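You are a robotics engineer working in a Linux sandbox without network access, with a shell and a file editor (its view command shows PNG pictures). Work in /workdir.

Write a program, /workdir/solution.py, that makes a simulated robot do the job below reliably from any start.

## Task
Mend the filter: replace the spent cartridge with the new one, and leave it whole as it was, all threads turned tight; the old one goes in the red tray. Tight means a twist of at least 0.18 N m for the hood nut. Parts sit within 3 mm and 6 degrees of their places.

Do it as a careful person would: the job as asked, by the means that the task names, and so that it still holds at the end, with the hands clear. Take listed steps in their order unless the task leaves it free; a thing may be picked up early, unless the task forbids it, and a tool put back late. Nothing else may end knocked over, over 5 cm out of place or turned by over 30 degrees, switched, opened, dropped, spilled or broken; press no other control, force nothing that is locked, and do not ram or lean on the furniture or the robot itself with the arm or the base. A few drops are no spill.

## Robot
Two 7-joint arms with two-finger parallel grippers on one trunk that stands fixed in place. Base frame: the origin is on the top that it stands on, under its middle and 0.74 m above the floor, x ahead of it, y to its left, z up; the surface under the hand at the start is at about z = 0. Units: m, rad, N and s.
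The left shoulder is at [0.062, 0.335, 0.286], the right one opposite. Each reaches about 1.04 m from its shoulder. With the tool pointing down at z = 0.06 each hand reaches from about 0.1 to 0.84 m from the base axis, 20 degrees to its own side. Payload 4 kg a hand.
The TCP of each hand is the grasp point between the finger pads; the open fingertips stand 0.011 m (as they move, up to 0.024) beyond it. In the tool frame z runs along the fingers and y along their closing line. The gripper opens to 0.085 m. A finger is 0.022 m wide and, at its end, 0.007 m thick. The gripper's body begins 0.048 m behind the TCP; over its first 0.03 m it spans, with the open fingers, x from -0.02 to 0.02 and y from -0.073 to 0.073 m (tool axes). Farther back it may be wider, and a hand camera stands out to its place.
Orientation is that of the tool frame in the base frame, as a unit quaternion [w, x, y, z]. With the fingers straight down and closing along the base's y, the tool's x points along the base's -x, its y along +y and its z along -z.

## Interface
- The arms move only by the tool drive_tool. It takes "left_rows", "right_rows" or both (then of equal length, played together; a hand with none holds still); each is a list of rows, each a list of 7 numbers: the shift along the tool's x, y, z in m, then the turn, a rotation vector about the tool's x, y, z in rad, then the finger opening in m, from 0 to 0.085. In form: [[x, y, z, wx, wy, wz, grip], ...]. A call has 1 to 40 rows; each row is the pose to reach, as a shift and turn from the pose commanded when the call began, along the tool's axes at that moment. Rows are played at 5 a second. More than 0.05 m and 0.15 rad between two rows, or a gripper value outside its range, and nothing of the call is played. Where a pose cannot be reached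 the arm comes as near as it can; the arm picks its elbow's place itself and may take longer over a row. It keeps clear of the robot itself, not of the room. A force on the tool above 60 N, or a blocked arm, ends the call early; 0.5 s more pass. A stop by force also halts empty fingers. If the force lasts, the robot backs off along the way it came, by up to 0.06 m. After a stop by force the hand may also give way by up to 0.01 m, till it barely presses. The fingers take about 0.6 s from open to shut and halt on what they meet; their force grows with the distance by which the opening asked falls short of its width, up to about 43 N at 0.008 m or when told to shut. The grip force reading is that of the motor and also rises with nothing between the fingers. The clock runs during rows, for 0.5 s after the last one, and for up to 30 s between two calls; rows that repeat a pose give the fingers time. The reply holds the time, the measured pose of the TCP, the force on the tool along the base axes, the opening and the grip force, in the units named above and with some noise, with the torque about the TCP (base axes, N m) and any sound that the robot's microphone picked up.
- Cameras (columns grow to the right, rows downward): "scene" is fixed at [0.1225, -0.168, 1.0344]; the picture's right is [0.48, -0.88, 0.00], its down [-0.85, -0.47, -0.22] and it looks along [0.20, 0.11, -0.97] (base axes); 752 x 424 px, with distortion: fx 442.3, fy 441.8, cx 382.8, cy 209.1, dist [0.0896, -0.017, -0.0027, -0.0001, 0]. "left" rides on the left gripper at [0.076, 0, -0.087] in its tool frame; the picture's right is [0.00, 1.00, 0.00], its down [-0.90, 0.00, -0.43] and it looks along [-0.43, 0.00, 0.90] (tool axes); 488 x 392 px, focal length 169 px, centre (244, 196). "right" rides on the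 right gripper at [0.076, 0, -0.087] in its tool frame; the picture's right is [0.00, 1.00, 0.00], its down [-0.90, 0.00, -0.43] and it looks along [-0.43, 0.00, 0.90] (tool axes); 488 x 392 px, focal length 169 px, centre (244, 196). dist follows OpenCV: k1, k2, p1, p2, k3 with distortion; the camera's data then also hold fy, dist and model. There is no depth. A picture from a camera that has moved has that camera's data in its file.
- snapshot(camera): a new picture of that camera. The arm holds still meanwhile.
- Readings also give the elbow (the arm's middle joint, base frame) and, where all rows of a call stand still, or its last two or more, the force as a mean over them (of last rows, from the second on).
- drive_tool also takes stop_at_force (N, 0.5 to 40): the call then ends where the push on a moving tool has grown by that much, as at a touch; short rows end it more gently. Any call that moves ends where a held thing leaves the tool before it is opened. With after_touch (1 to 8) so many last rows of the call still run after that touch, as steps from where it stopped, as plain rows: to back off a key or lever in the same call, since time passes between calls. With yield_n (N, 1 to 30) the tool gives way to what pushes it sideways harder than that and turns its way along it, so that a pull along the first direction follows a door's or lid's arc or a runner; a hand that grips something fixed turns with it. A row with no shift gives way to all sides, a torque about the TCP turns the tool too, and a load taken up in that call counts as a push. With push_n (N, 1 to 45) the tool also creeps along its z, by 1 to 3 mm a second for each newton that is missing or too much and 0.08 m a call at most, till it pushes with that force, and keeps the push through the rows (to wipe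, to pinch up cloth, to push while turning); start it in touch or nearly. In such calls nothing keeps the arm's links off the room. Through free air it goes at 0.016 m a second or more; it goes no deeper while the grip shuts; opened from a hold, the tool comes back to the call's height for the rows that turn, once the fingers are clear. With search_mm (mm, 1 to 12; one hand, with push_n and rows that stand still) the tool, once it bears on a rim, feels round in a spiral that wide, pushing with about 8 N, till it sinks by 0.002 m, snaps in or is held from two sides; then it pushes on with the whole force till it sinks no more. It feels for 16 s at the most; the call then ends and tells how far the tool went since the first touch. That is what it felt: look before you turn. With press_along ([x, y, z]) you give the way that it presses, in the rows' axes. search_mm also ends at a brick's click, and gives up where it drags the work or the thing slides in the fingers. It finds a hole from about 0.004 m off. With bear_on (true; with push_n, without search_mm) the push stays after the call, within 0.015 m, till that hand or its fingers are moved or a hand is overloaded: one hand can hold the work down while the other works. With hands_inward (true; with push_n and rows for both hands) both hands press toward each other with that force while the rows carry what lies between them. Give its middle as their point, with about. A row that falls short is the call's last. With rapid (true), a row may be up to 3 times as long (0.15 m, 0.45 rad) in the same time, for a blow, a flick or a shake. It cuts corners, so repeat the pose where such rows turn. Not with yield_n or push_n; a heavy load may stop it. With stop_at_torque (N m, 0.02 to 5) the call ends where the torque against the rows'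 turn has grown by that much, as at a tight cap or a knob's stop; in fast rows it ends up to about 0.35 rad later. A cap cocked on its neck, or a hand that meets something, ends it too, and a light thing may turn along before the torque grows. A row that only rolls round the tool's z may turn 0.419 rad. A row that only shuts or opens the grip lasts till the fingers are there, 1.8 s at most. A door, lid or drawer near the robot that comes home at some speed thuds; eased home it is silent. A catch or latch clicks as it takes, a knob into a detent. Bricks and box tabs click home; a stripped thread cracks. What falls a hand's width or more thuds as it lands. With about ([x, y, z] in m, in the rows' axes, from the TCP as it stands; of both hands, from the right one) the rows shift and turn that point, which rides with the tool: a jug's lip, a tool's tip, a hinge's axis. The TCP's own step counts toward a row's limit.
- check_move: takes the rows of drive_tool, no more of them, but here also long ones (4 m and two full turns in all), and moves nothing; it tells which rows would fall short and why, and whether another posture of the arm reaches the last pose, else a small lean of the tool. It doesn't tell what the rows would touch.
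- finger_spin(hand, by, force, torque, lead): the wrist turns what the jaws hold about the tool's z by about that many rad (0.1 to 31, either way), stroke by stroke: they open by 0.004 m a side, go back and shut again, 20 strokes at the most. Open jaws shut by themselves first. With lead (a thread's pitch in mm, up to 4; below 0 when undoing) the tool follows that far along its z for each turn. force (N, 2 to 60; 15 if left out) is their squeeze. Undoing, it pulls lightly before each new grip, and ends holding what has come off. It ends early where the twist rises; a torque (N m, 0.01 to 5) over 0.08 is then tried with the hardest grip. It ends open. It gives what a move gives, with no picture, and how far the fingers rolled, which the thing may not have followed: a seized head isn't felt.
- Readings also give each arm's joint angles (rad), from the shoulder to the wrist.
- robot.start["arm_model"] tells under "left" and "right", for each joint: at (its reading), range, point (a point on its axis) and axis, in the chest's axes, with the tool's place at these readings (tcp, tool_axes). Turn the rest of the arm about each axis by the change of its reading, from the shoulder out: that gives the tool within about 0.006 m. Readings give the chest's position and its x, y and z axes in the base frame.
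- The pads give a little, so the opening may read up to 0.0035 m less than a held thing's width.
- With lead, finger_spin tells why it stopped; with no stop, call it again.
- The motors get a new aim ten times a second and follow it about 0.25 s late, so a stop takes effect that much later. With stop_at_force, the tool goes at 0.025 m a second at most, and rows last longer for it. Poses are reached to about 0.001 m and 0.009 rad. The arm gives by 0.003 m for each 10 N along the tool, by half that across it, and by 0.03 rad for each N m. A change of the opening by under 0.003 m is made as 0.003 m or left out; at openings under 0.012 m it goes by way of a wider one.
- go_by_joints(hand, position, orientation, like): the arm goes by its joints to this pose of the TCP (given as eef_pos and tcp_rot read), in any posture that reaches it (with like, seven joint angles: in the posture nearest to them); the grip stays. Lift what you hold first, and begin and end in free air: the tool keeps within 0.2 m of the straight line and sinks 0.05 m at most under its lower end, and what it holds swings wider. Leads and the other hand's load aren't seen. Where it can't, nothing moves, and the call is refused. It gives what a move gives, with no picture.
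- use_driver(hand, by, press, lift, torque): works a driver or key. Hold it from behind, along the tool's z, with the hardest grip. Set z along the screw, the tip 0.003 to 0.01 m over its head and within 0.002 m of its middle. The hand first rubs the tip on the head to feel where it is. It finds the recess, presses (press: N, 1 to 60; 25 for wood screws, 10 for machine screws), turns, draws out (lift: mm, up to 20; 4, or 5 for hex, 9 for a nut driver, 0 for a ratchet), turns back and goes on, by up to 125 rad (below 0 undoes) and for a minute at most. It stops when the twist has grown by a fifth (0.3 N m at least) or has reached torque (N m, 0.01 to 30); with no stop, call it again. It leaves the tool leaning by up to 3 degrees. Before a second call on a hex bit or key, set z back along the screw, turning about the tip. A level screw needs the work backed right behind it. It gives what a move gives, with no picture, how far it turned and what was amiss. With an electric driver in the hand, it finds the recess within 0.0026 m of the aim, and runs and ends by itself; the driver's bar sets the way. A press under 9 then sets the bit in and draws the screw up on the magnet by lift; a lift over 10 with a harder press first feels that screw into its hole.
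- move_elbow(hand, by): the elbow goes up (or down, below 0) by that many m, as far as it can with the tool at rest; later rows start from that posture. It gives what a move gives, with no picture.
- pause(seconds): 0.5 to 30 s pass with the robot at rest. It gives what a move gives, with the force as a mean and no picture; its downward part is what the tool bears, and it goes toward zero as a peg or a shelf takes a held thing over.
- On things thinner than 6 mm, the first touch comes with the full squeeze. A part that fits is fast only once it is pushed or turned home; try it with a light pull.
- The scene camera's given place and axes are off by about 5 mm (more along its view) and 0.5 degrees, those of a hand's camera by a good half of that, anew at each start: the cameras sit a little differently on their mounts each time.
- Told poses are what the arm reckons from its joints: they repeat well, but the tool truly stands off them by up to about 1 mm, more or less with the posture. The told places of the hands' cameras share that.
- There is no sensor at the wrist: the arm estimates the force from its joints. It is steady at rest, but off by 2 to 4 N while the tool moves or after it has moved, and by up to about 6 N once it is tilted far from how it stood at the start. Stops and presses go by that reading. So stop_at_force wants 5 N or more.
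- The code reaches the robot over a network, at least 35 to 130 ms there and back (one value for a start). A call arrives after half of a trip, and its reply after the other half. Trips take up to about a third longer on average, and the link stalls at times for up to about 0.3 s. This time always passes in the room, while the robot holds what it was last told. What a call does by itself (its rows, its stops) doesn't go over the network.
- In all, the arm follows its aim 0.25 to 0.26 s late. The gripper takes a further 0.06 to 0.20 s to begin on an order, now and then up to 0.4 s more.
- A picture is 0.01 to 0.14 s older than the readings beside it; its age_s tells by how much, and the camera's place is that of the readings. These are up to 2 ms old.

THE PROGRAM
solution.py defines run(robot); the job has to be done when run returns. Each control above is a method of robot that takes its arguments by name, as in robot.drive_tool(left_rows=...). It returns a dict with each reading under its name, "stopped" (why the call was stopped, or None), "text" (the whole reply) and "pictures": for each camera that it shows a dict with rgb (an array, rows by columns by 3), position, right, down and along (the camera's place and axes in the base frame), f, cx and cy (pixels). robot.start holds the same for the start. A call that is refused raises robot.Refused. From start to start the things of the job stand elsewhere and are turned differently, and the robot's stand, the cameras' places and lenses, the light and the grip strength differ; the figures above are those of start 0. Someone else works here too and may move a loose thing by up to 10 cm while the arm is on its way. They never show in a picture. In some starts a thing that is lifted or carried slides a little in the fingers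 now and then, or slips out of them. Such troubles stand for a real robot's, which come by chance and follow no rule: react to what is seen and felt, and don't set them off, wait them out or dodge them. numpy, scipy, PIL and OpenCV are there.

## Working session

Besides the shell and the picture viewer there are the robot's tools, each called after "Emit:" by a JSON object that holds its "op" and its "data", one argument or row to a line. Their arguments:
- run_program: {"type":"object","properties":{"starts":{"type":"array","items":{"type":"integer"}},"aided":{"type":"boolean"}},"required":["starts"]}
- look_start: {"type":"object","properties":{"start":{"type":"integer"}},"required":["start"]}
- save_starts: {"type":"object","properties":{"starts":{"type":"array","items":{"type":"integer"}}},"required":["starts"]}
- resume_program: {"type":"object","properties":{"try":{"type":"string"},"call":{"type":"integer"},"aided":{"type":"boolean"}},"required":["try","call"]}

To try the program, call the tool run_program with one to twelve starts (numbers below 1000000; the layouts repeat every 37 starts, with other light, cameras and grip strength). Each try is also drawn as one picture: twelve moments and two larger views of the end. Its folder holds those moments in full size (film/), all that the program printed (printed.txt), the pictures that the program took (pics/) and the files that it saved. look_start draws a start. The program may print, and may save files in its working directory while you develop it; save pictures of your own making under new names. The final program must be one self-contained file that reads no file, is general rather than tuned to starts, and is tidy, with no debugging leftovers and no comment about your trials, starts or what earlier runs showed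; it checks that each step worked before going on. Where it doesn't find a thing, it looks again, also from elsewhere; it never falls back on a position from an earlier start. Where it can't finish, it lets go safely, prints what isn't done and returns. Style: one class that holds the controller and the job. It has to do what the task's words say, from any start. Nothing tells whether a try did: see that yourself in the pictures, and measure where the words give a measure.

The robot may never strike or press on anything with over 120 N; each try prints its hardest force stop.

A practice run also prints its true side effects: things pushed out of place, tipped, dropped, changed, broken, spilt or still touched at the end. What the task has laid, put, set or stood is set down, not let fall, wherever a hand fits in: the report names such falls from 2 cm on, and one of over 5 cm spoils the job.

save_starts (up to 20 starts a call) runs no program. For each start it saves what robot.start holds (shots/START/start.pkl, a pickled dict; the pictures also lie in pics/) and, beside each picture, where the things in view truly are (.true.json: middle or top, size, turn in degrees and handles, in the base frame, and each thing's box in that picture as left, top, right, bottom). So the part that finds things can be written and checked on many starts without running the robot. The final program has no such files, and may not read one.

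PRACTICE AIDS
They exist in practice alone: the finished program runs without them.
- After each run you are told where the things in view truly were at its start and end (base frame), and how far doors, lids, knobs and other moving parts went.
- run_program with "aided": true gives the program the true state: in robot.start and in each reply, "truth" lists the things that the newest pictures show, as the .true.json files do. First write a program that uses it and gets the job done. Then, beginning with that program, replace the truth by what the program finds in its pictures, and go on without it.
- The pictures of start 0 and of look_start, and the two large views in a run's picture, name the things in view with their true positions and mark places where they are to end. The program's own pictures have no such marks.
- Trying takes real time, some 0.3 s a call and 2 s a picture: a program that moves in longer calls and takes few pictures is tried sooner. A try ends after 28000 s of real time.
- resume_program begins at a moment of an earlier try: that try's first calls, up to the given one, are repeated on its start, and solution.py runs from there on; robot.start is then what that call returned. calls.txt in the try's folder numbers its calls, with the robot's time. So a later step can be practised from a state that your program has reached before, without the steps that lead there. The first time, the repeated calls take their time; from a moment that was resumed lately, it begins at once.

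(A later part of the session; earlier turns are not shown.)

View /workdir/dev/a.png

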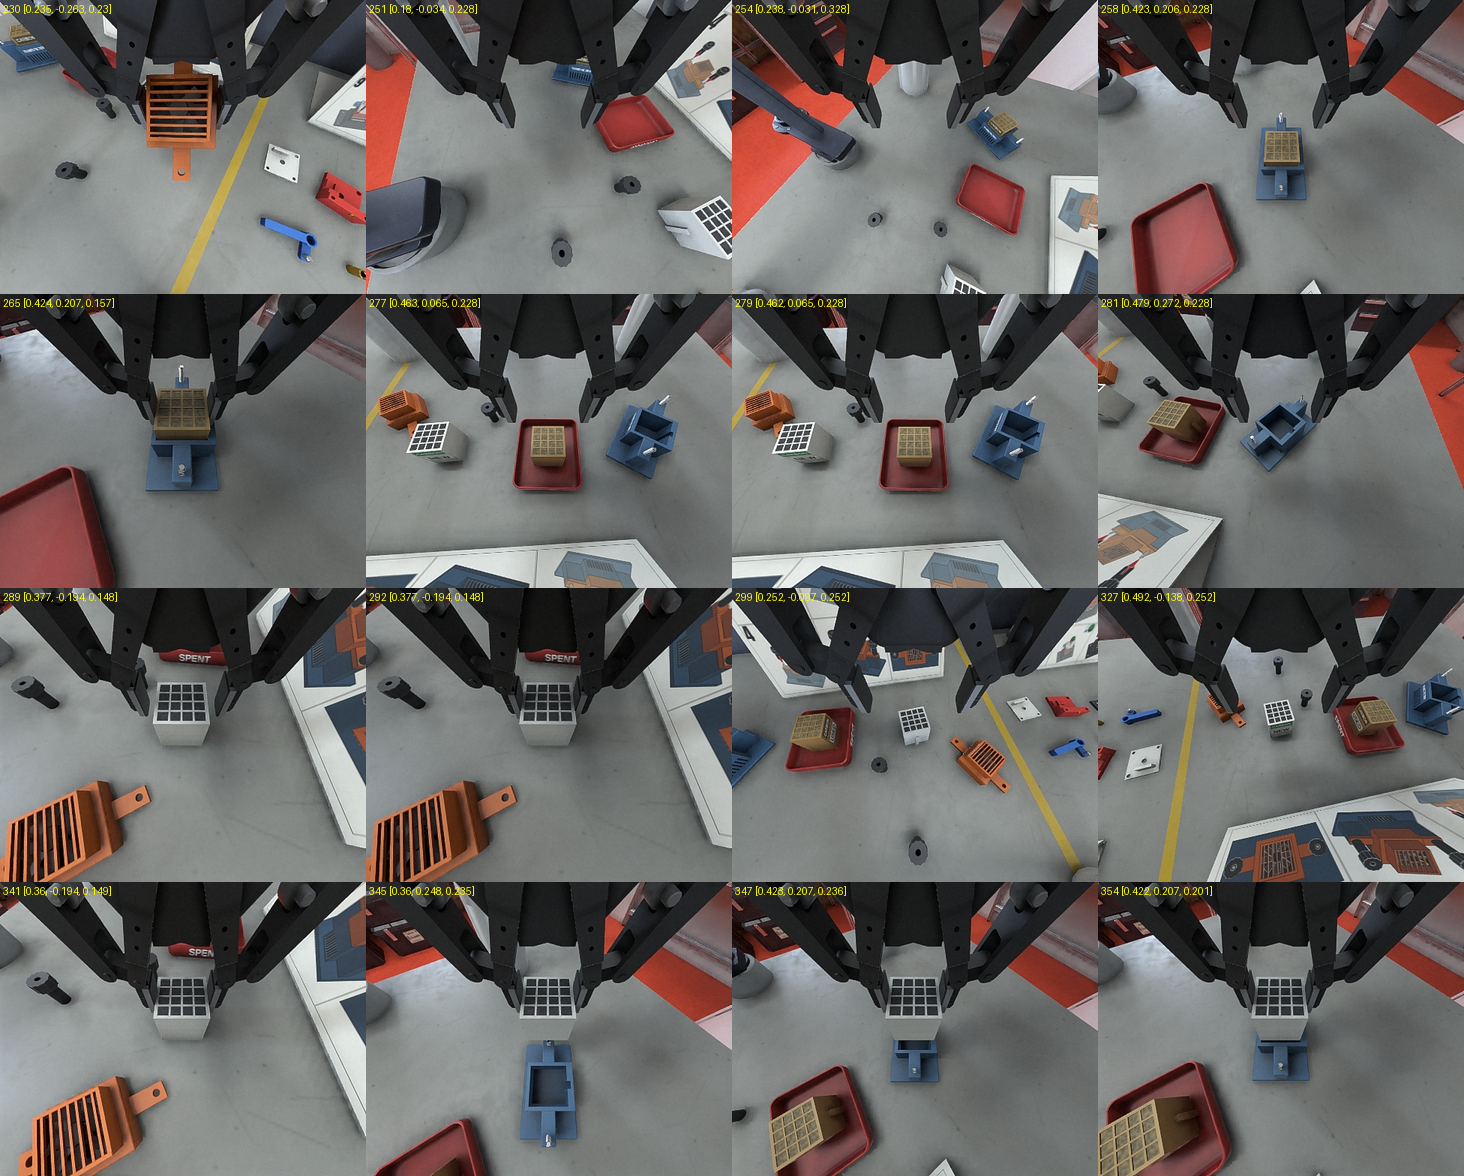

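```bash
cd /workdir && md5sum solution.py dev/solution_032.py && wc -l solution.py && ls runs | tail -20 && cat runs/032_start31337/printed.txt | head -60
```

```text
c81b2f513cb3b298d6191621fa39003d  solution.py
c81b2f513cb3b298d6191621fa39003d  dev/solution_032.py
1506 solution.py
031_start133
031_start136
031_start138
031_start139
031_start140
031_start141
032_start123456
032_start20417
032_start20466
032_start31337
032_start48203
032_start500017
032_start5003
032_start5021
032_start7110
032_start7152
032_start777779
032_start90209
033_start20417
033_start31337
While trying to take the hood off: the hood slipped out of the fingers
While trying to take the hood off: the hood didn't come to rest where it should
While trying to take the hood off: the hood didn't come to rest where it should
While trying to take the hood off: the hood didn't come to rest where it should
While trying to put the new cartridge in: the new cartridge slipped out of the fingers
While trying to put the new cartridge in: the new cartridge slipped out of the fingers
While trying to put the new cartridge in: the new cartridge doesn't go into its place
While trying to put the new cartridge in: the new cartridge doesn't go into its place
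While trying to put the new cartridge in: the new cartridge doesn't go into its place
While trying to put the new cartridge in: the new cartridge doesn't go into its place
While trying to put the new cartridge in: the new cartridge slipped out of the fingers
While trying to put the new cartridge in: the new cartridge doesn't go into its place
Not done: put the new cartridge in; put the hood on; put the first nut on; tighten the first nut; put the second nut on; tighten the second nut; set the filter straight; check the result
```

```bash
cd /workdir && sed -n 1,330p dev/job.py
```

```text
# ---------------------------------------------------------------- the robot and its job

DOWN = frame(axes=np.diag([1.0, -1.0, -1.0]))
AHEAD = upright(0.45, 0.1)              # the middle of the area that is searched for a part not yet seen
ASIDE = frame((0.045, 0, 0))            # from here, the camera has a free view of what was under the empty hand
BEHIND = frame((-0.075, 0, 0))          # and from here, of what was under the part in the hand
SHORT = frame((0, 0, -0.035))           # from here on, the fingers go straight along their length
UPPER_ARM, FOREARM, WRIST = 0.42, 0.314, 0.31  # the lengths from shoulder to elbow, on to the wrist, and on to the TCP
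NEAR, FAR = 0.26, 0.72                  # the wrist's least and greatest distance from the shoulder
SWING = 0.75 * np.pi                    # how far the hand rolls to either side; at 0 its camera points outward
BULK = np.array([(0.105, 0, -0.08, 0.02), (0, 0.075, -0.05, 0.02), (0, -0.075, -0.05, 0.02),  # balls round the hand's corners
                 (0, 0, -0.15, 0.06), (0, 0, -WRIST, 0.08)])                                  # and round its wrist
HOVER = 0.14                            # the empty hand clears the filter at this height
LEVEL = (0.01, 0.01, 0, 0, 0, 0.1)      # how a part that stands on the table may be off
LOOSE = (0.004,) * 3 + (0.1,) * 3       # and one that has fallen
SLIDING = (0.001, 0.0005, 0.001, 0.005, 0.02, 0.005)         # and one in the fingers
SLIDING_NUT = (0.0001, 0.0003, 0.0015, 0.005, 0.01, 0.005)   # a nut is too slim to show its distance from the camera
PITCH, THREAD = 0.001, 0.006            # the thread's pitch, and how far a nut runs on it
TIGHT, MARGIN = 0.18, 0.11              # the twist that counts as tight, and how much more is asked for
BEARING, PUSHES = 16, (20, 26, 32)      # the pushes that keep the filter from turning with a nut, to undo and to tighten it
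NOTCH = 0.21                            # how far a nut is turned between two readings of its twist
GIVE = 0.0005                           # how far the arm gives for each newton
PROBES = 0.0009 * np.array([(0, 0), (1, 0), (-1, 0), (0, 1), (0, -1), (0, 0), (2, 1), (-2, -1), (2, -1), (-2, 1)])
ENTRY = {"nut": 0.008, "hood": 0.02, "new cartridge": 0.038}  # how far a part goes down over its studs or into the tub


def grips(sides, width, jaws, ends, keep_upright=True):
    """Ways to take a part: from each of its like sides, with the fingers leaning by the given degrees from straight down
    and ending at the given place (mm). `rest` is how the part is then laid down, as nearly upright as may be."""
    width, jaws = width * MM, np.array(jaws, float)
    opening = min(1.2 * width + 0.009, 0.082)
    hand = gripper(np.eye(4), opening).shape
    found = []
    for lean, end in ends.items():
        along, down = (spin((-np.radians(angle), 0, 0)) @ (0, 0, -1) for angle in (lean, lean // 90 * 90))
        rest = frame(axes=[jaws, np.cross(jaws, down), -down]) if lean >= 90 else np.eye(4)
        detour = 6.0 * np.radians(lean) if keep_upright else 2.0 * (lean % 90 > 0)
        for yaw in np.arange(sides) * TURN / sides:
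            for y in (jaws, -jaws):
                pose = frame(np.array(end) * MM - fingertip(width) * along, np.c_[np.cross(y, along), y, along])
                found.append(Record(pose=upright(yaw=yaw) @ pose, rest=rest @ upright(yaw=-yaw), lean=lean, detour=detour,
                                    width=width, opening=opening, hand=hand))
    return found


ROUND_CARTRIDGE = {0: (0, 0, 40), 45: (0, 8, 36), 90: (0, 10, 28), 135: (0, 8, 20), 180: (0, 0, 16)}
GRIPS = {"nut": grips(12, 24, (1, 0, 0), {0: (0, 0, 26.4), 45: (0, -2.8, 32.2), 90: (0, -5, 35)})
         + grips(12, 15.5, (1, 0, 0), {135: (0, -2.8, 15.8), 180: (0, 0, 17)}),
         "hood": grips(1, 62, (0, 1, 0), {0: (0, 0, 7.7), 180: (0, 0, 16)})
         + grips(2, 62, (1, 0, 0), {45: (0, 15, 15), 90: (0, 14, 13), 135: (0, 18, 19)}),
         "new cartridge": grips(4, 50, (1, 0, 0), ROUND_CARTRIDGE) + grips(4, 56, (0, 0, 1), {90: (0, 10, 28)}),
         "spent cartridge": grips(4, 50, (1, 0, 0), ROUND_CARTRIDGE, False) + grips(4, 56, (0, 0, 1), {90: (0, 10, 28)}, False)}
NUT_GRIP = GRIPS["nut"][0]


def above(pose, height):
    return frame((*pose[:2, 3], height), pose[:3, :3])


def lifted(pose, rise):
    return above(pose, pose[2, 3] + rise)


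def levelled(pose, height=0.0):
    return upright(*pose[:2, 3], height, heading(pose))


def tilt(tool):
    """The turn about a level axis that takes the tool from pointing straight down to the way it points."""
    x, y, z = tool[:3, 2]
    return np.array([y, -x, 0]) * np.arccos(np.clip(-z, -1, 1)) / max(np.hypot(x, y), 1e-9)


def plumbed(tool):
    return frame(tool[:3, 3], spin(-tilt(tool)) @ tool[:3, :3])


def misfit(a, b):
    """How far two poses lie apart across the table, for a part about 0.1 m long."""
    return gap(a, b) + 0.05 * Rotation.from_matrix(a[:3, :3] @ b[:3, :3].T).magnitude()


class FilterJob:
    """Takes the filter apart, changes its cartridge and builds it up again. What goes amiss raises RuntimeError."""

    def __init__(self, robot):
        self.robot = robot
        start = robot.start
        self.arms = []
        for name in ("left", "right"):
            model = start["arm_model"][name]
            self.arms.append(Record(name=name, opening=min(start[name + "_width"], 0.085), mount=None, bias=np.zeros(3),
                                    shoulder=start["chest position"] + np.array(model["point"][1]) @ start["chest axes"],
                                    sense=np.sign(np.dot(model["axis"][6], model["tool_axes"][2]))))
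        self.arm, self.held, self.hold, self.grip = None, None, None, None
        self.troubles = (RuntimeError, ValueError, robot.Refused)
        self.note(start)
        for arm in self.arms:
            arm.goal, arm.camera = arm.tool, np.linalg.inv(arm.tool) @ make_view(start["pictures"][arm.name]).told
        # A part's seat is its place in the tub's frame; it is mounted while it sits there.
        self.tub = part("tub", seat=np.eye(4), mounted=True)
        self.hood = part("hood", seat=upright(z=0.046), mounted=True)
        self.nuts = [part("nut", seat=upright(x, 0, 0.052), mounted=True) for x in (0.058, -0.058)]
        self.spent = part("spent cartridge", seat=upright(z=0.008), mounted=True)
        self.new = part("new cartridge", seat=upright(z=0.008))
        self.tray = part("tray")
        self.leaflet = part("leaflet")
        self.parts = [self.hood, self.tub, *self.nuts, self.spent, self.new, self.tray, self.leaflet]
        self.surveyed, self.bad_spots, self.shunned, self.home = [], [], [], None

    # ------------------------------------------------------------ the job

    def run(self):
        steps = [("find the parts", self.survey),
                 ("take the first nut off", self.put_aside, self.nuts[0]),
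                 ("take the second nut off", self.put_aside, self.nuts[1]),
                 ("take the hood off", self.put_aside, self.hood),
                 ("put the spent cartridge in the tray", self.discard),
                 ("put the new cartridge in", self.put_on, self.new),
                 ("put the hood on", self.put_on, self.hood),
                 ("put the first nut on", self.put_on, self.nuts[0]),
                 ("tighten the first nut", self.tighten, self.nuts[0]),
                 ("put the second nut on", self.put_on, self.nuts[1]),
                 ("tighten the second nut", self.tighten, self.nuts[1]),
                 ("set the filter straight", self.straighten),
                 ("check the result", self.inspect)]
        for k, (name, *step) in enumerate(steps):
            if not self.insist(name, *step):
                self.give_up()
                print("Not done:", "; ".join(later[0] for later in steps[k:]))
                return
        print("The filter is mended.")

    def insist(self, name, step, *things):
        for attempt in range(8):
            try:
                if attempt:
                    self.draw_back()
                step(*things)
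                return True
            except self.troubles as trouble:
                print(f"While trying to {name}: {trouble}")
        return False

    def give_up(self):
        for step in (self.draw_back, self.park):
            try:
                step()
            except self.troubles as trouble:
                print(f"While letting go: {trouble}")

    def survey(self):
        """Finds the parts, and measures the filter and the hand's camera against each other."""
        pictures = self.robot.start["pictures"]
        self.surveyed = [make_view(pictures["scene"])] + [
            make_view(pictures[arm.name], screens=[gripper(arm.tool, arm.width)]) for arm in self.arms]
        for thing in (self.leaflet, self.tub, self.tray, self.new):
            if thing.pose is None:
                self.spot(thing, self.surveyed, 0.8)
        self.choose_arm(self.tub, self.tray, self.new)
        for thing in (self.tray, self.new):
            if thing.pose is None and not self.spot(thing, self.surveyed[3:], 0.8):
                self.seek(thing)
        self.choose_arm(self.tub, self.tray, self.new)

    def put_aside(self, thing):
        if thing.mounted:
            self.pick(thing, self.tub)
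        self.stand_up(thing)

    def stand_up(self, thing):
        """Leaves a part standing on the table; one that has fallen over is righted a quarter turn at a time."""
        for _ in range(7):
            self.park()
            if thing.fallen:
                self.locate(thing)
            if not thing.fallen:
                return
            self.pick(thing, thing)
        raise RuntimeError(f"the {thing.kind} doesn't come to stand upright")

    def discard(self):
        for _ in range(3):
            if self.held is self.spent and self.grip.lean % 90 == 0:
                break
            self.park()
            if self.spent.fallen:
                self.locate(self.spent)
            self.pick(self.spent, self.tray)

        def ground():
            out = self.tray.pose[:2, 3] - self.arm.shoulder[:2]
            reach = np.linalg.norm(out)
            shift = np.clip(np.clip(reach, NEAR, FAR - 0.03) - reach, -0.017, 0.017) * out / reach
            floor = upright(*shift, 0.004) @ self.tray.pose
            return min((turned(floor, k * TURN / 4) for k in range(4)), key=lambda pose: self.strain(self.laying(pose)))

        self.hover(self.tray, lambda: self.laying(ground()))
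        self.set_down(ground())
        if self.spent.fallen:
            self.locate(self.spent)
        self.hover(self.tray, lambda: self.over(self.tray.pose, swing=np.clip(self.swing(), -SWING, SWING)))
        if np.abs(apply(np.linalg.inv(self.tray.pose), self.middle(self.spent))).max() > 0.042:
            raise RuntimeError("the spent cartridge isn't in the tray")

    def put_on(self, thing):
        """Sets a part on its seat, or a nut on its stud."""
        if thing is self.new and not self.tub.oriented:
            self.park()
            self.orient(self.tub)
        if self.held is not thing or thing.fallen:
            self.stand_up(thing)
            self.pick(thing, self.tub, thing.seat)
        rest, entry = THREAD if thing.kind == "nut" else 0, ENTRY[thing.kind]

        def aim():
            seat = lifted(self.tub.pose @ thing.seat, rest)
            if thing.kind != "nut":
                return self.carrying(seat)
            across = heading(seat) + TURN / 4 + heading(self.hold)
            return self.handiest([self.carrying(upright(*seat[:3, 3], across + k * np.pi)) for k in (0, 1)])

        self.hover(self.tub, aim)
        if thing is self.new and not self.tub.oriented:
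            raise RuntimeError("the tub has been moved")
        self.travel(aim())
        self.gauge(self.look(), self.tub, 0.003)
        for offset in PROBES:
            self.move(lifted(aim(), entry + 0.006), step=0.012)
            self.gauge(self.look(), self.tub, 0.003)
            probe = aim() @ frame((*offset, 0))
            self.move(lifted(probe, entry + 0.003))
            if self.bear_down(probe):
                break
            self.move(lifted(self.arm.tool, 0.005), step=0.003)
        else:
            thing.fallen, thing.oriented, self.tub.oriented = True, False, False
            raise RuntimeError(f"the {thing.kind} doesn't go into its place")
        thing.mounted, self.held = True, None
        thing.pose = lifted(self.tub.pose @ thing.seat, rest)
        self.release()
        if not self.seated(thing):
            thing.mounted, thing.fallen = False, True
            raise RuntimeError(f"the {thing.kind} doesn't sit in its place")

    def seated(self, thing):
        view = self.look()
        if not self.spot(self.tub, [view]):
            view = self.hover(self.tub, lambda: self.over(self.tub.pose))
        seat = thing.pose
        fit([view], self.scene(), [([thing], (0.002, 0.002, 0.002, 0.02, 0.02, 0.05))])
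        off = np.linalg.norm(thing.pose[:3, 3] - seat[:3, 3])
        thing.pose = seat
        return thing.fitted > 0.4 and off < 0.003

    def straighten(self):
        """Slides the filter back to where it stood, if turning the nuts has shifted it."""
        for _ in range(2):
            self.hover(self.tub, self.over_filter)
            if misfit(self.tub.pose, self.home) < 0.0025:
                return
            self.grasp(self.hood, self.home @ self.hood.seat)
            hold = np.linalg.inv(self.arm.tool) @ self.tub.pose
            self.move(self.home @ np.linalg.inv(hold), step=0.004, turn=0.05, stop_at_force=15)
            place(self.group(self.tub), levelled(self.arm.tool @ hold) @ self.hood.seat)
            self.release()

    def over_filter(self):
        """The tool over the filter, turned so that its camera sees both nuts."""
        return self.handiest([self.over(self.tub.pose, yaw=heading(self.tub.pose) + k * TURN / 4) for k in (-1, 1)])

    def inspect(self):
        self.hover(self.tub, self.over_filter)
        for thing in (self.hood, *self.nuts):
            if not self.seated(thing):
                raise RuntimeError(f"the {thing.kind} doesn't sit in its place")
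        self.move(self.leaned(above(self.arm.tool, 0.22)))

    # ------------------------------------------------------------ the nuts

    def roll(self, angle, opening, turn=0.4, sink=(0.0, 0.0), **options):
        """Sets the opening, then rolls the hand clockwise about its own axis while it sinks from one depth to another."""
        first = int(opening == self.arm.opening and angle != 0)
        self.arm.opening = opening
        shares = np.linspace(0, 1, int(np.ceil(abs(angle) / turn)) + 1)[first:]
        if self.drive([frame((0, 0, np.interp(t, (0, 1), sink)), spin((0, 0, angle * t))) for t in shares], **options):
            raise RuntimeError("the hand was stopped while it rolled")

    def rise(self, nut):
        return nut.pose[2, 3] - nut.seat[2, 3]

    def round_nut(self, nut, swing):
        return self.over(nut.pose, nut.pose[2, 3] + NUT_GRIP.pose[2, 3], swing=swing)

    def regrip(self, nut, swing):
        """Lets go of a nut on its stud, rolls back and closes on it anew, centred by eye."""
        if abs(self.swing() - swing) > 0.1:
            self.roll(self.swing() - swing, NUT_GRIP.opening)
            self.gauge(self.look(), self.tub)
            self.move(self.round_nut(nut, swing))
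        self.squeeze(nut, 0.021)

    def stroke(self, nut, angle, **options):
        """Turns the gripped nut along its thread; the hand leans on it a little, so that the filter stays put."""
        sink, lean = PITCH * angle / TURN, 0.0 if "push_n" in options else 0.0012
        nut.pose = above(nut.pose, nut.seat[2, 3] + np.clip(self.rise(nut) - sink, 0, THREAD))
        self.roll(angle, self.arm.opening, sink=(lean, lean + sink), **{"turn": 0.3, **options})

    def unscrew(self, nut):
        """Undoes a nut, and ends holding it just over its stud."""
        self.grip = NUT_GRIP
        self.hover(nut, lambda: self.round_nut(nut, -SWING), True)
        self.reach_for(nut, lambda: self.round_nut(nut, -SWING))
        if self.rise(nut) < 0.0001:
            self.squeeze(nut, 0.0)
            self.stroke(nut, -0.8, turn=0.1, push_n=BEARING)
        for _ in range(int((THREAD - self.rise(nut)) / PITCH * np.pi / SWING) + 2):
            self.regrip(nut, -SWING)
            self.stroke(nut, -2 * SWING)
        self.take(nut)
        self.move(lifted(self.arm.goal, 0.012), step=0.004)
        view, group, before, shares = self.look(), self.group(self.tub), self.hood.pose, []
        for rise in (0, 0.012):
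            place(group, lifted(before, rise))
            fit([view], self.scene(), [(group, (0.001, 0.001, 0, 0, 0, 0.03))], (3, 2, 1.5))
            shares.append(2 * self.hood.fitted + self.tub.fitted)
        place(group, before)
        if shares[1] > shares[0]:
```

```bash
cd /workdir && sed -n 330,660p dev/job.py
```

```text
        if shares[1] > shares[0]:
            self.move(lifted(self.arm.goal, -0.012), step=0.003)
            self.held, nut.mounted, nut.pose = None, True, lifted(self.tub.pose @ nut.seat, THREAD - PITCH)
            self.stroke(nut, 2 * SWING)
            raise RuntimeError("the filter came up with the nut")

    def tighten(self, nut):
        """Runs a nut down, then bears on it and turns it on till one high reading or two fair ones show it to be tight."""
        self.grip = NUT_GRIP
        self.hover(nut, lambda: self.round_nut(nut, SWING), True)
        self.reach_for(nut, lambda: self.round_nut(nut, SWING))
        while self.rise(nut) > 1.2 * PITCH:
            self.regrip(nut, SWING)
            self.stroke(nut, 2 * SWING)
        readings, twists, slides = [], [0.0], 0
        for _ in range(12):
            self.regrip(nut, SWING)
            twist, slid = self.wind(nut, PUSHES[min(slides, len(PUSHES) - 1)], readings)
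            twists, slides = sorted(twists + [twist])[-2:], slides + slid
            margin = MARGIN if slides < len(PUSHES) else MARGIN / 3
            if twists[1] > TIGHT + 2 * margin or np.mean(twists) > TIGHT + margin:
                print(f"A nut is tight; the twist on it read {twists[1]:.2f} N m.")
                nut.pose = self.tub.pose @ nut.seat
                self.release()
                return
        raise RuntimeError("the nut doesn't get tight")

    def wind(self, nut, push, readings):
        """Turns the gripped nut in small steps till it resists; tells its twist then, and whether the filter slid."""
        self.roll(0, 0.0)
        self.roll(0, 0.0, push_n=push)
        for _ in np.arange(0, 2 * SWING, NOTCH):
            before = heading(self.tub.pose)
            self.stroke(nut, NOTCH, turn=NOTCH / 3, push_n=push)
            readings.append(self.arm.twist)
            if not self.spot(self.tub, [self.look()]):
                raise RuntimeError("the filter isn't seen under the hand")
            slid = wrap(before - heading(self.tub.pose)) > 0.04
            if slid or readings[-1] - np.percentile(readings, 40) > TIGHT + MARGIN / 2:
                break
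        # The reading has an offset that stays while the arm is at rest: what drops as the fingers open is the twist.
        self.roll(0, NUT_GRIP.opening)
        twist = readings[-1] - self.arm.twist
        self.roll(0, NUT_GRIP.opening, sink=(-GIVE * push, 0))
        return twist, slid

    # ------------------------------------------------------------ taking and leaving parts

    def pick(self, thing, to, seat=None):
        """Takes a part up, held so that the same hand can bring it to another part, or to a seat on that."""
        self.choose_arm(thing, to)
        if thing.kind == "nut" and thing.mounted:
            self.unscrew(thing)
        else:
            self.grasp(thing, None if seat is None or thing.kind == "nut" else to.pose @ seat)
            self.take(thing)
        self.move(self.leaned(above(self.arm.goal, self.safe_height())), step=0.012)

    def grasp(self, thing, goal):
        """Closes the fingers on a part, in a way that also suits the pose it is to be brought to."""
        def cost(grip):
            there = 0 if goal is None else self.strain(goal @ grip.pose) - self.strain(thing.pose @ grip.pose)
            return self.awkwardness(thing, thing.pose, grip) + max(there, 0)

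        def aim():
            self.grip = min((grip for grip in GRIPS[thing.kind] if thing.fallen or grip.lean == 0), key=cost)
            return self.leaned(thing.pose @ self.grip.pose)

        for _ in range(3):
            if thing is self.new and not (thing.oriented or thing.fallen):
                self.orient(thing)
            self.hover(thing, aim, True)
            if thing is not self.new or thing.oriented or thing.fallen:
                break
        else:
            raise RuntimeError(f"the {thing.kind} doesn't stay where it is")
        hold = np.linalg.inv(thing.pose) @ aim()
        self.reach_for(thing, lambda: thing.pose @ hold)
        self.squeeze(thing, self.grip.width - 0.008)
        self.gauge(self.look(), thing)

    def reach_for(self, thing, aim):
        """Lowers the open hand round a part."""
        if misfit(aim() @ SHORT, self.arm.tool) > 0.002:
            self.move(above(aim() @ SHORT, self.arm.tool[2, 3]))
        for short in (SHORT, np.eye(4)):
            if self.feel(aim() @ short, 0.005, 10):
                self.shunned.append(aim())
                raise RuntimeError(f"the fingers met something on their way to the {thing.kind}")
            self.gauge(self.look(), thing)
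        self.move(aim())

    def squeeze(self, thing, opening):
        self.roll(0, opening)
        if not -0.0025 < self.arm.width - self.grip.width < 0.0055:
            raise RuntimeError(f"the fingers didn't close on the {thing.kind}")

    def take(self, thing):
        self.held, self.hold, thing.mounted = thing, np.linalg.inv(self.arm.tool) @ thing.pose, False

    def carrying(self, pose):
        """The tool's pose that puts the held part at a pose."""
        return pose @ np.linalg.inv(self.hold)

    def bear_down(self, tool):
        """Lowers the held part till it bears, and tells whether that was at the given pose of the tool."""
        for _ in range(3):
            height = self.arm.tool[2, 3]
            if not self.move(lifted(tool, -0.007), step=0.002, stop_at_force=7):
                return False
            if self.arm.tool[2, 3] < tool[2, 3] + 0.0025:
                return True
            if self.arm.tool[2, 3] > height - 0.006:
                return False
        return False

    def laying(self, ground):
        """The tool's pose that lays the held part down, as its grip allows, at a pose on a level surface."""
        rest = ground @ self.grip.rest
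        rest[:2, 3] -= self.middle(self.held, rest)[:2] - ground[:2, 3]
        tool = self.leaned(self.carrying(rest), strict=False)
        return lifted(tool, ground[2, 3] - lowest(self.held, tool @ self.hold))

    def set_down(self, ground):
        thing = self.held
        self.travel(self.laying(ground))
        doubtful = not self.gauge_hold(self.look())
        tool = self.laying(ground)
        touched = self.feel(lifted(tool, 0.008), 0.005, 10) or self.feel(lifted(tool, -0.025), 0.002, 7)
        rise = self.arm.tool[2, 3] - tool[2, 3]
        if not touched or rise > 0.02:
            raise RuntimeError(f"the {thing.kind} didn't come to rest where it should")
        self.release()
        thing.fallen = self.grip.lean >= 90 or doubtful or abs(rise) > 0.005
        if not thing.fallen:
            thing.pose = levelled(thing.pose, ground[2, 3])
            thing.fallen = not self.spot(thing, [self.look()])

    def release(self):
        self.held = None
        if self.arm.opening < self.arm.width - 0.001:
            self.roll(0, min(self.arm.width + 0.016, 0.085))
        if slant(self.arm.tool) > 0.3 and self.arm.tool[2, 3] < HOVER - 0.01:
            self.move(self.arm.tool @ SHORT, step=0.015)
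        self.move(above(self.arm.tool, max(self.arm.tool[2, 3], HOVER)), step=0.015)

    def park(self):
        """Lays the held part on a free spot of the table, so that it can be taken again."""
        thing = self.held
        if thing is None:
            return

        def cost(ground):
            tool = self.laying(ground)
            total = self.strain(tool) + self.crowding(tool, self.grip, thing) + 10 * gap(ground, self.tub.pose)
            if self.grip.lean >= 90 and thing is not self.spent:
                onward = [grip for grip in GRIPS[thing.kind] if grip.lean == self.grip.lean // 90 * 90 - 45]
                total += min(self.awkwardness(thing, tool @ self.hold, grip) for grip in onward)
            return total

        ground = min((upright(*spot, 0, k * TURN / 12) for spot in self.free_spots(thing) for k in range(12)), key=cost)
        self.bad_spots.append(ground[:2, 3])
        self.set_down(ground)
        self.bad_spots.pop()

    def free_spots(self, thing):
        """A few bare places near the filter, with as much room as may be for a part and for the hand that takes it."""
        wanted = {"nut": 0.06, "hood": 0.095}.get(thing.kind, 0.08) + 0.03 * (self.grip.lean > 0)
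        span = np.arange(-0.4, 0.4, 0.005)
        places = lattice(span, span) + self.tub.pose[:2, 3]
        free = np.any([bare_table(view, places) for view in self.surveyed], 0)
        clear = cv2.distanceTransform(free.astype(np.uint8), cv2.DIST_L2, 5)[::3, ::3].ravel() * 0.005
        places = places[::3, ::3].reshape(-1, 2)
        near = KDTree(self.outlines([thing])[:, :2]).query(places)[0]
        room = np.minimum.reduce([clear + 0.02, near, [self.room(np.r_[p, 0]) for p in places]])
        reach = np.linalg.norm(places - self.arm.shoulder[:2], axis=1)
        cost = np.linalg.norm(places - self.tub.pose[:2, 3], axis=1) + 10 * np.maximum(wanted - room, 0)
        good = (room > 0.04) & (reach > NEAR + 0.03) & (reach < FAR - 0.04) & (places[:, 0] > 0.1)
        spots = []
        for spot in places[good][np.argsort(cost[good])]:
            if len(spots) < 6 and all(np.linalg.norm(spot - p) > 0.05 for p in spots + self.bad_spots):
                spots.append(spot)
        if not spots:
            raise RuntimeError(f"there is no free spot for the {thing.kind}")
        return spots

    def draw_back(self):
        """Gets the hand clear after a mishap; a part that it holds stays in it."""
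        if self.arm is not None and self.held is None:
            self.release()
        elif self.arm is not None:
            self.move(above(self.arm.tool, max(self.safe_height(), self.arm.tool[2, 3])), step=0.012)

    # ------------------------------------------------------------ looking

    def scene(self):
        return [thing for thing in self.parts if thing.pose is not None]

    def outlines(self, group, around=None):
        """Points on the edges of all parts but some; only the near ones, if a point is given."""
        points = np.vstack([apply(t.pose, t.shape.points[::3]) for t in besides(self.scene(), group)])
        distances = np.zeros(len(points)) if around is None else np.linalg.norm(points - around, axis=1)
        return points[distances < max(distances.min() + MM, 0.13)]

    def group(self, thing):
        """The parts that move together with a part, the most telling one first."""
        return [t for t in self.parts if t.mounted] if thing.mounted else [thing]

    @staticmethod
    def middle(thing, pose=None):
        return apply(thing.pose if pose is None else pose, (0, 0, thing.shape.corners[:, 2].max() / 2))

    def look(self):
        arm = self.arm
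        picture = self.robot.snapshot(camera=arm.name)["pictures"][arm.name]
        view = make_view(picture, np.eye(4) if arm.mount is None else arm.mount)
        tool = view.told @ np.linalg.inv(arm.camera)
        shift = tool[:3, 3] - arm.tool[:3, 3]
        arm.tool, arm.goal, arm.bias = tool, frame(shift) @ arm.goal, arm.bias + shift
        view.screens = [gripper(arm.tool, arm.width)]
        if self.held is not None:
            self.held.pose = arm.tool @ self.hold
        return view

    def spot(self, thing, views, radius=0.0):
        """Looks for a part within a radius of where it is thought to be, and tells whether it is there."""
        group = self.group(thing)
        lead, known = group[0], thing.pose is not None
        others = besides(self.scene(), group)
        for member in group if not known else ():
            member.pose = AHEAD @ (LEANING if member is self.leaflet else member.seat if member.mounted else np.eye(4))
        spread = {"leaflet": (0.02, 0, 0, 0, 0, 0), "tray": (0,) * 6}.get(thing.kind, LEVEL)
        start = best = lead.pose
        record = 0.0
        for view in views:
            screens = view.screens + besides(others, [self.tray])
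            for score, pose in search(view, group, screens, start[:2, 3] if radius else None, radius):
                if score >= LOOKS[lead.kind].sure[0]:
                    place(group, pose)
                    fit([view], others + group, [(group, spread)])
                    if lead.fitted >= LOOKS[lead.kind].sure[1] and score + lead.fitted > record:
                        record, best = score + lead.fitted, lead.pose
            place(group, start)
        place(group, best)
        for member in group:
            if not record and not known:
                member.pose = None
            elif record and (not known or gap(start, best) > 0.025):
                member.oriented = False
                self.home = member.pose if member is self.tub else self.home
        return record > 0

    def gauge_hold(self, view):
        """Measures how the held part sits in the fingers, in which it may have slid, and tells whether that is clear."""
        results, spread = [], SLIDING_NUT if self.held.kind == "nut" and self.grip.lean == 0 else SLIDING
        for pose in [lifted(self.held.pose, -drop) for drop in (0, 0.003, 0.006, 0.009)]:
            self.held.pose, jaws = pose, Record(shape=None, pose=self.arm.tool)
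            fit([view], self.scene(), [([jaws, self.held], spread)])
            results.append((self.held.fitted - 0.02 * len(results), self.held.pose))
        self.held.fitted, self.held.pose = max(results, key=lambda r: r[0])
        self.take(self.held)
        return self.held.fitted > 0.3

    def gauge(self, view, thing=None, turn=0.05):
        """Measures the held part, and another one that has hardly moved."""
        if self.held is not None and not self.gauge_hold(view) and self.held is not self.spent:
            self.held.fallen = True
            raise RuntimeError(f"the {self.held.kind} isn't clearly seen in the fingers")
        if thing is not None:
            group, before = self.group(thing), thing.pose
            movers = [(group, np.array(LOOSE) / 3 if thing.fallen else (0.003, 0.003, 0, 0, 0, turn))]
            if thing is self.tub and self.hood.mounted:
                movers.append(([self.hood], (0.0003, 0.0003, 0, 0, 0, 0.004)))
            fit([view], self.scene(), movers)
            share = group[0].fitted
            found = share > 0.45 or not thing.fallen and (self.spot(thing, [view]) or self.spot(thing, [view], 0.06))
            if not found and share < 0.3:
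                raise RuntimeError(f"the {group[0].kind} isn't seen where it should be")
            if gap(thing.pose, before) > 0.009:
                raise RuntimeError(f"the {thing.kind} has been moved")

    def hover(self, thing, aim, opened=False):
        """Brings the hand over the pose that aim gives, and follows the part there if it has been moved."""
        for _ in range(4):
            target = aim()
            if opened:
                self.arm.opening = self.grip.opening
            self.travel(target if self.held is None else self.outlook(target))
            if thing.fallen:
                return None
            view = self.look()
            if self.held is not None:
                self.gauge(view)
            if self.spot(thing, [view]) or self.spot(thing, [view], 0.14):
                if misfit(aim(), target) < 0.02:
                    return view
            elif thing.mounted or thing is self.tray:
                self.seek(thing)
            else:
                thing.fallen = True
                raise RuntimeError(f"the {thing.kind} no longer stands where it stood")
        raise RuntimeError(f"the {thing.kind} doesn't stay where it is")

    def outlook(self, tool):
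        """A pose from which the camera sees the place that the held part hides at a pose of the tool."""
        options = [self.over(tool, tool[2, 3], yaw=heading(tool) + yaw) @ BEHIND for yaw in (0, 1.5, -1.5)]
        return min(options, key=lambda option: self.strain(option) + abs(wrap(heading(option) - heading(tool))))

    def locate(self, thing):
        """Finds how a part lies that may have fallen, from pictures taken all round it."""
        self.draw_back()
        known, centre, hint = thing.pose, self.middle(thing), None
        for k in range(12):
            views = self.look_round(centre)
            merit = self.make_out(thing, views, centre, 0.06 if hint else 0.2) if len(views) > 1 else 0
            if hint and (merit > 1.0 or hint.merit > 1.25):
                thing.pose = thing.pose if merit > hint.merit - 0.25 else hint.pose
                break
            if merit > 1.2 and gap(frame(self.middle(thing)), frame(centre)) < 0.05:
                break
            hint = Record(merit=merit, pose=thing.pose) if merit > 1.0 else None
            centre = self.middle(thing) if hint else self.middle(thing, known) + spin((0, 0, 2.4 * k)) @ (0.15, 0, 0)
        else:
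            thing.pose = known
            raise RuntimeError(f"the {thing.kind} isn't to be found")
        thing.oriented = False
        if thing is self.hood and thing.pose[:3, 0] @ known[:3, 0] < 0:
            thing.pose = thing.pose @ upright(yaw=np.pi)
        if thing.pose[2, 2] > 0.997 and thing.pose[2, 3] < 0.002:
            thing.pose, thing.fallen = levelled(thing.pose), False
```

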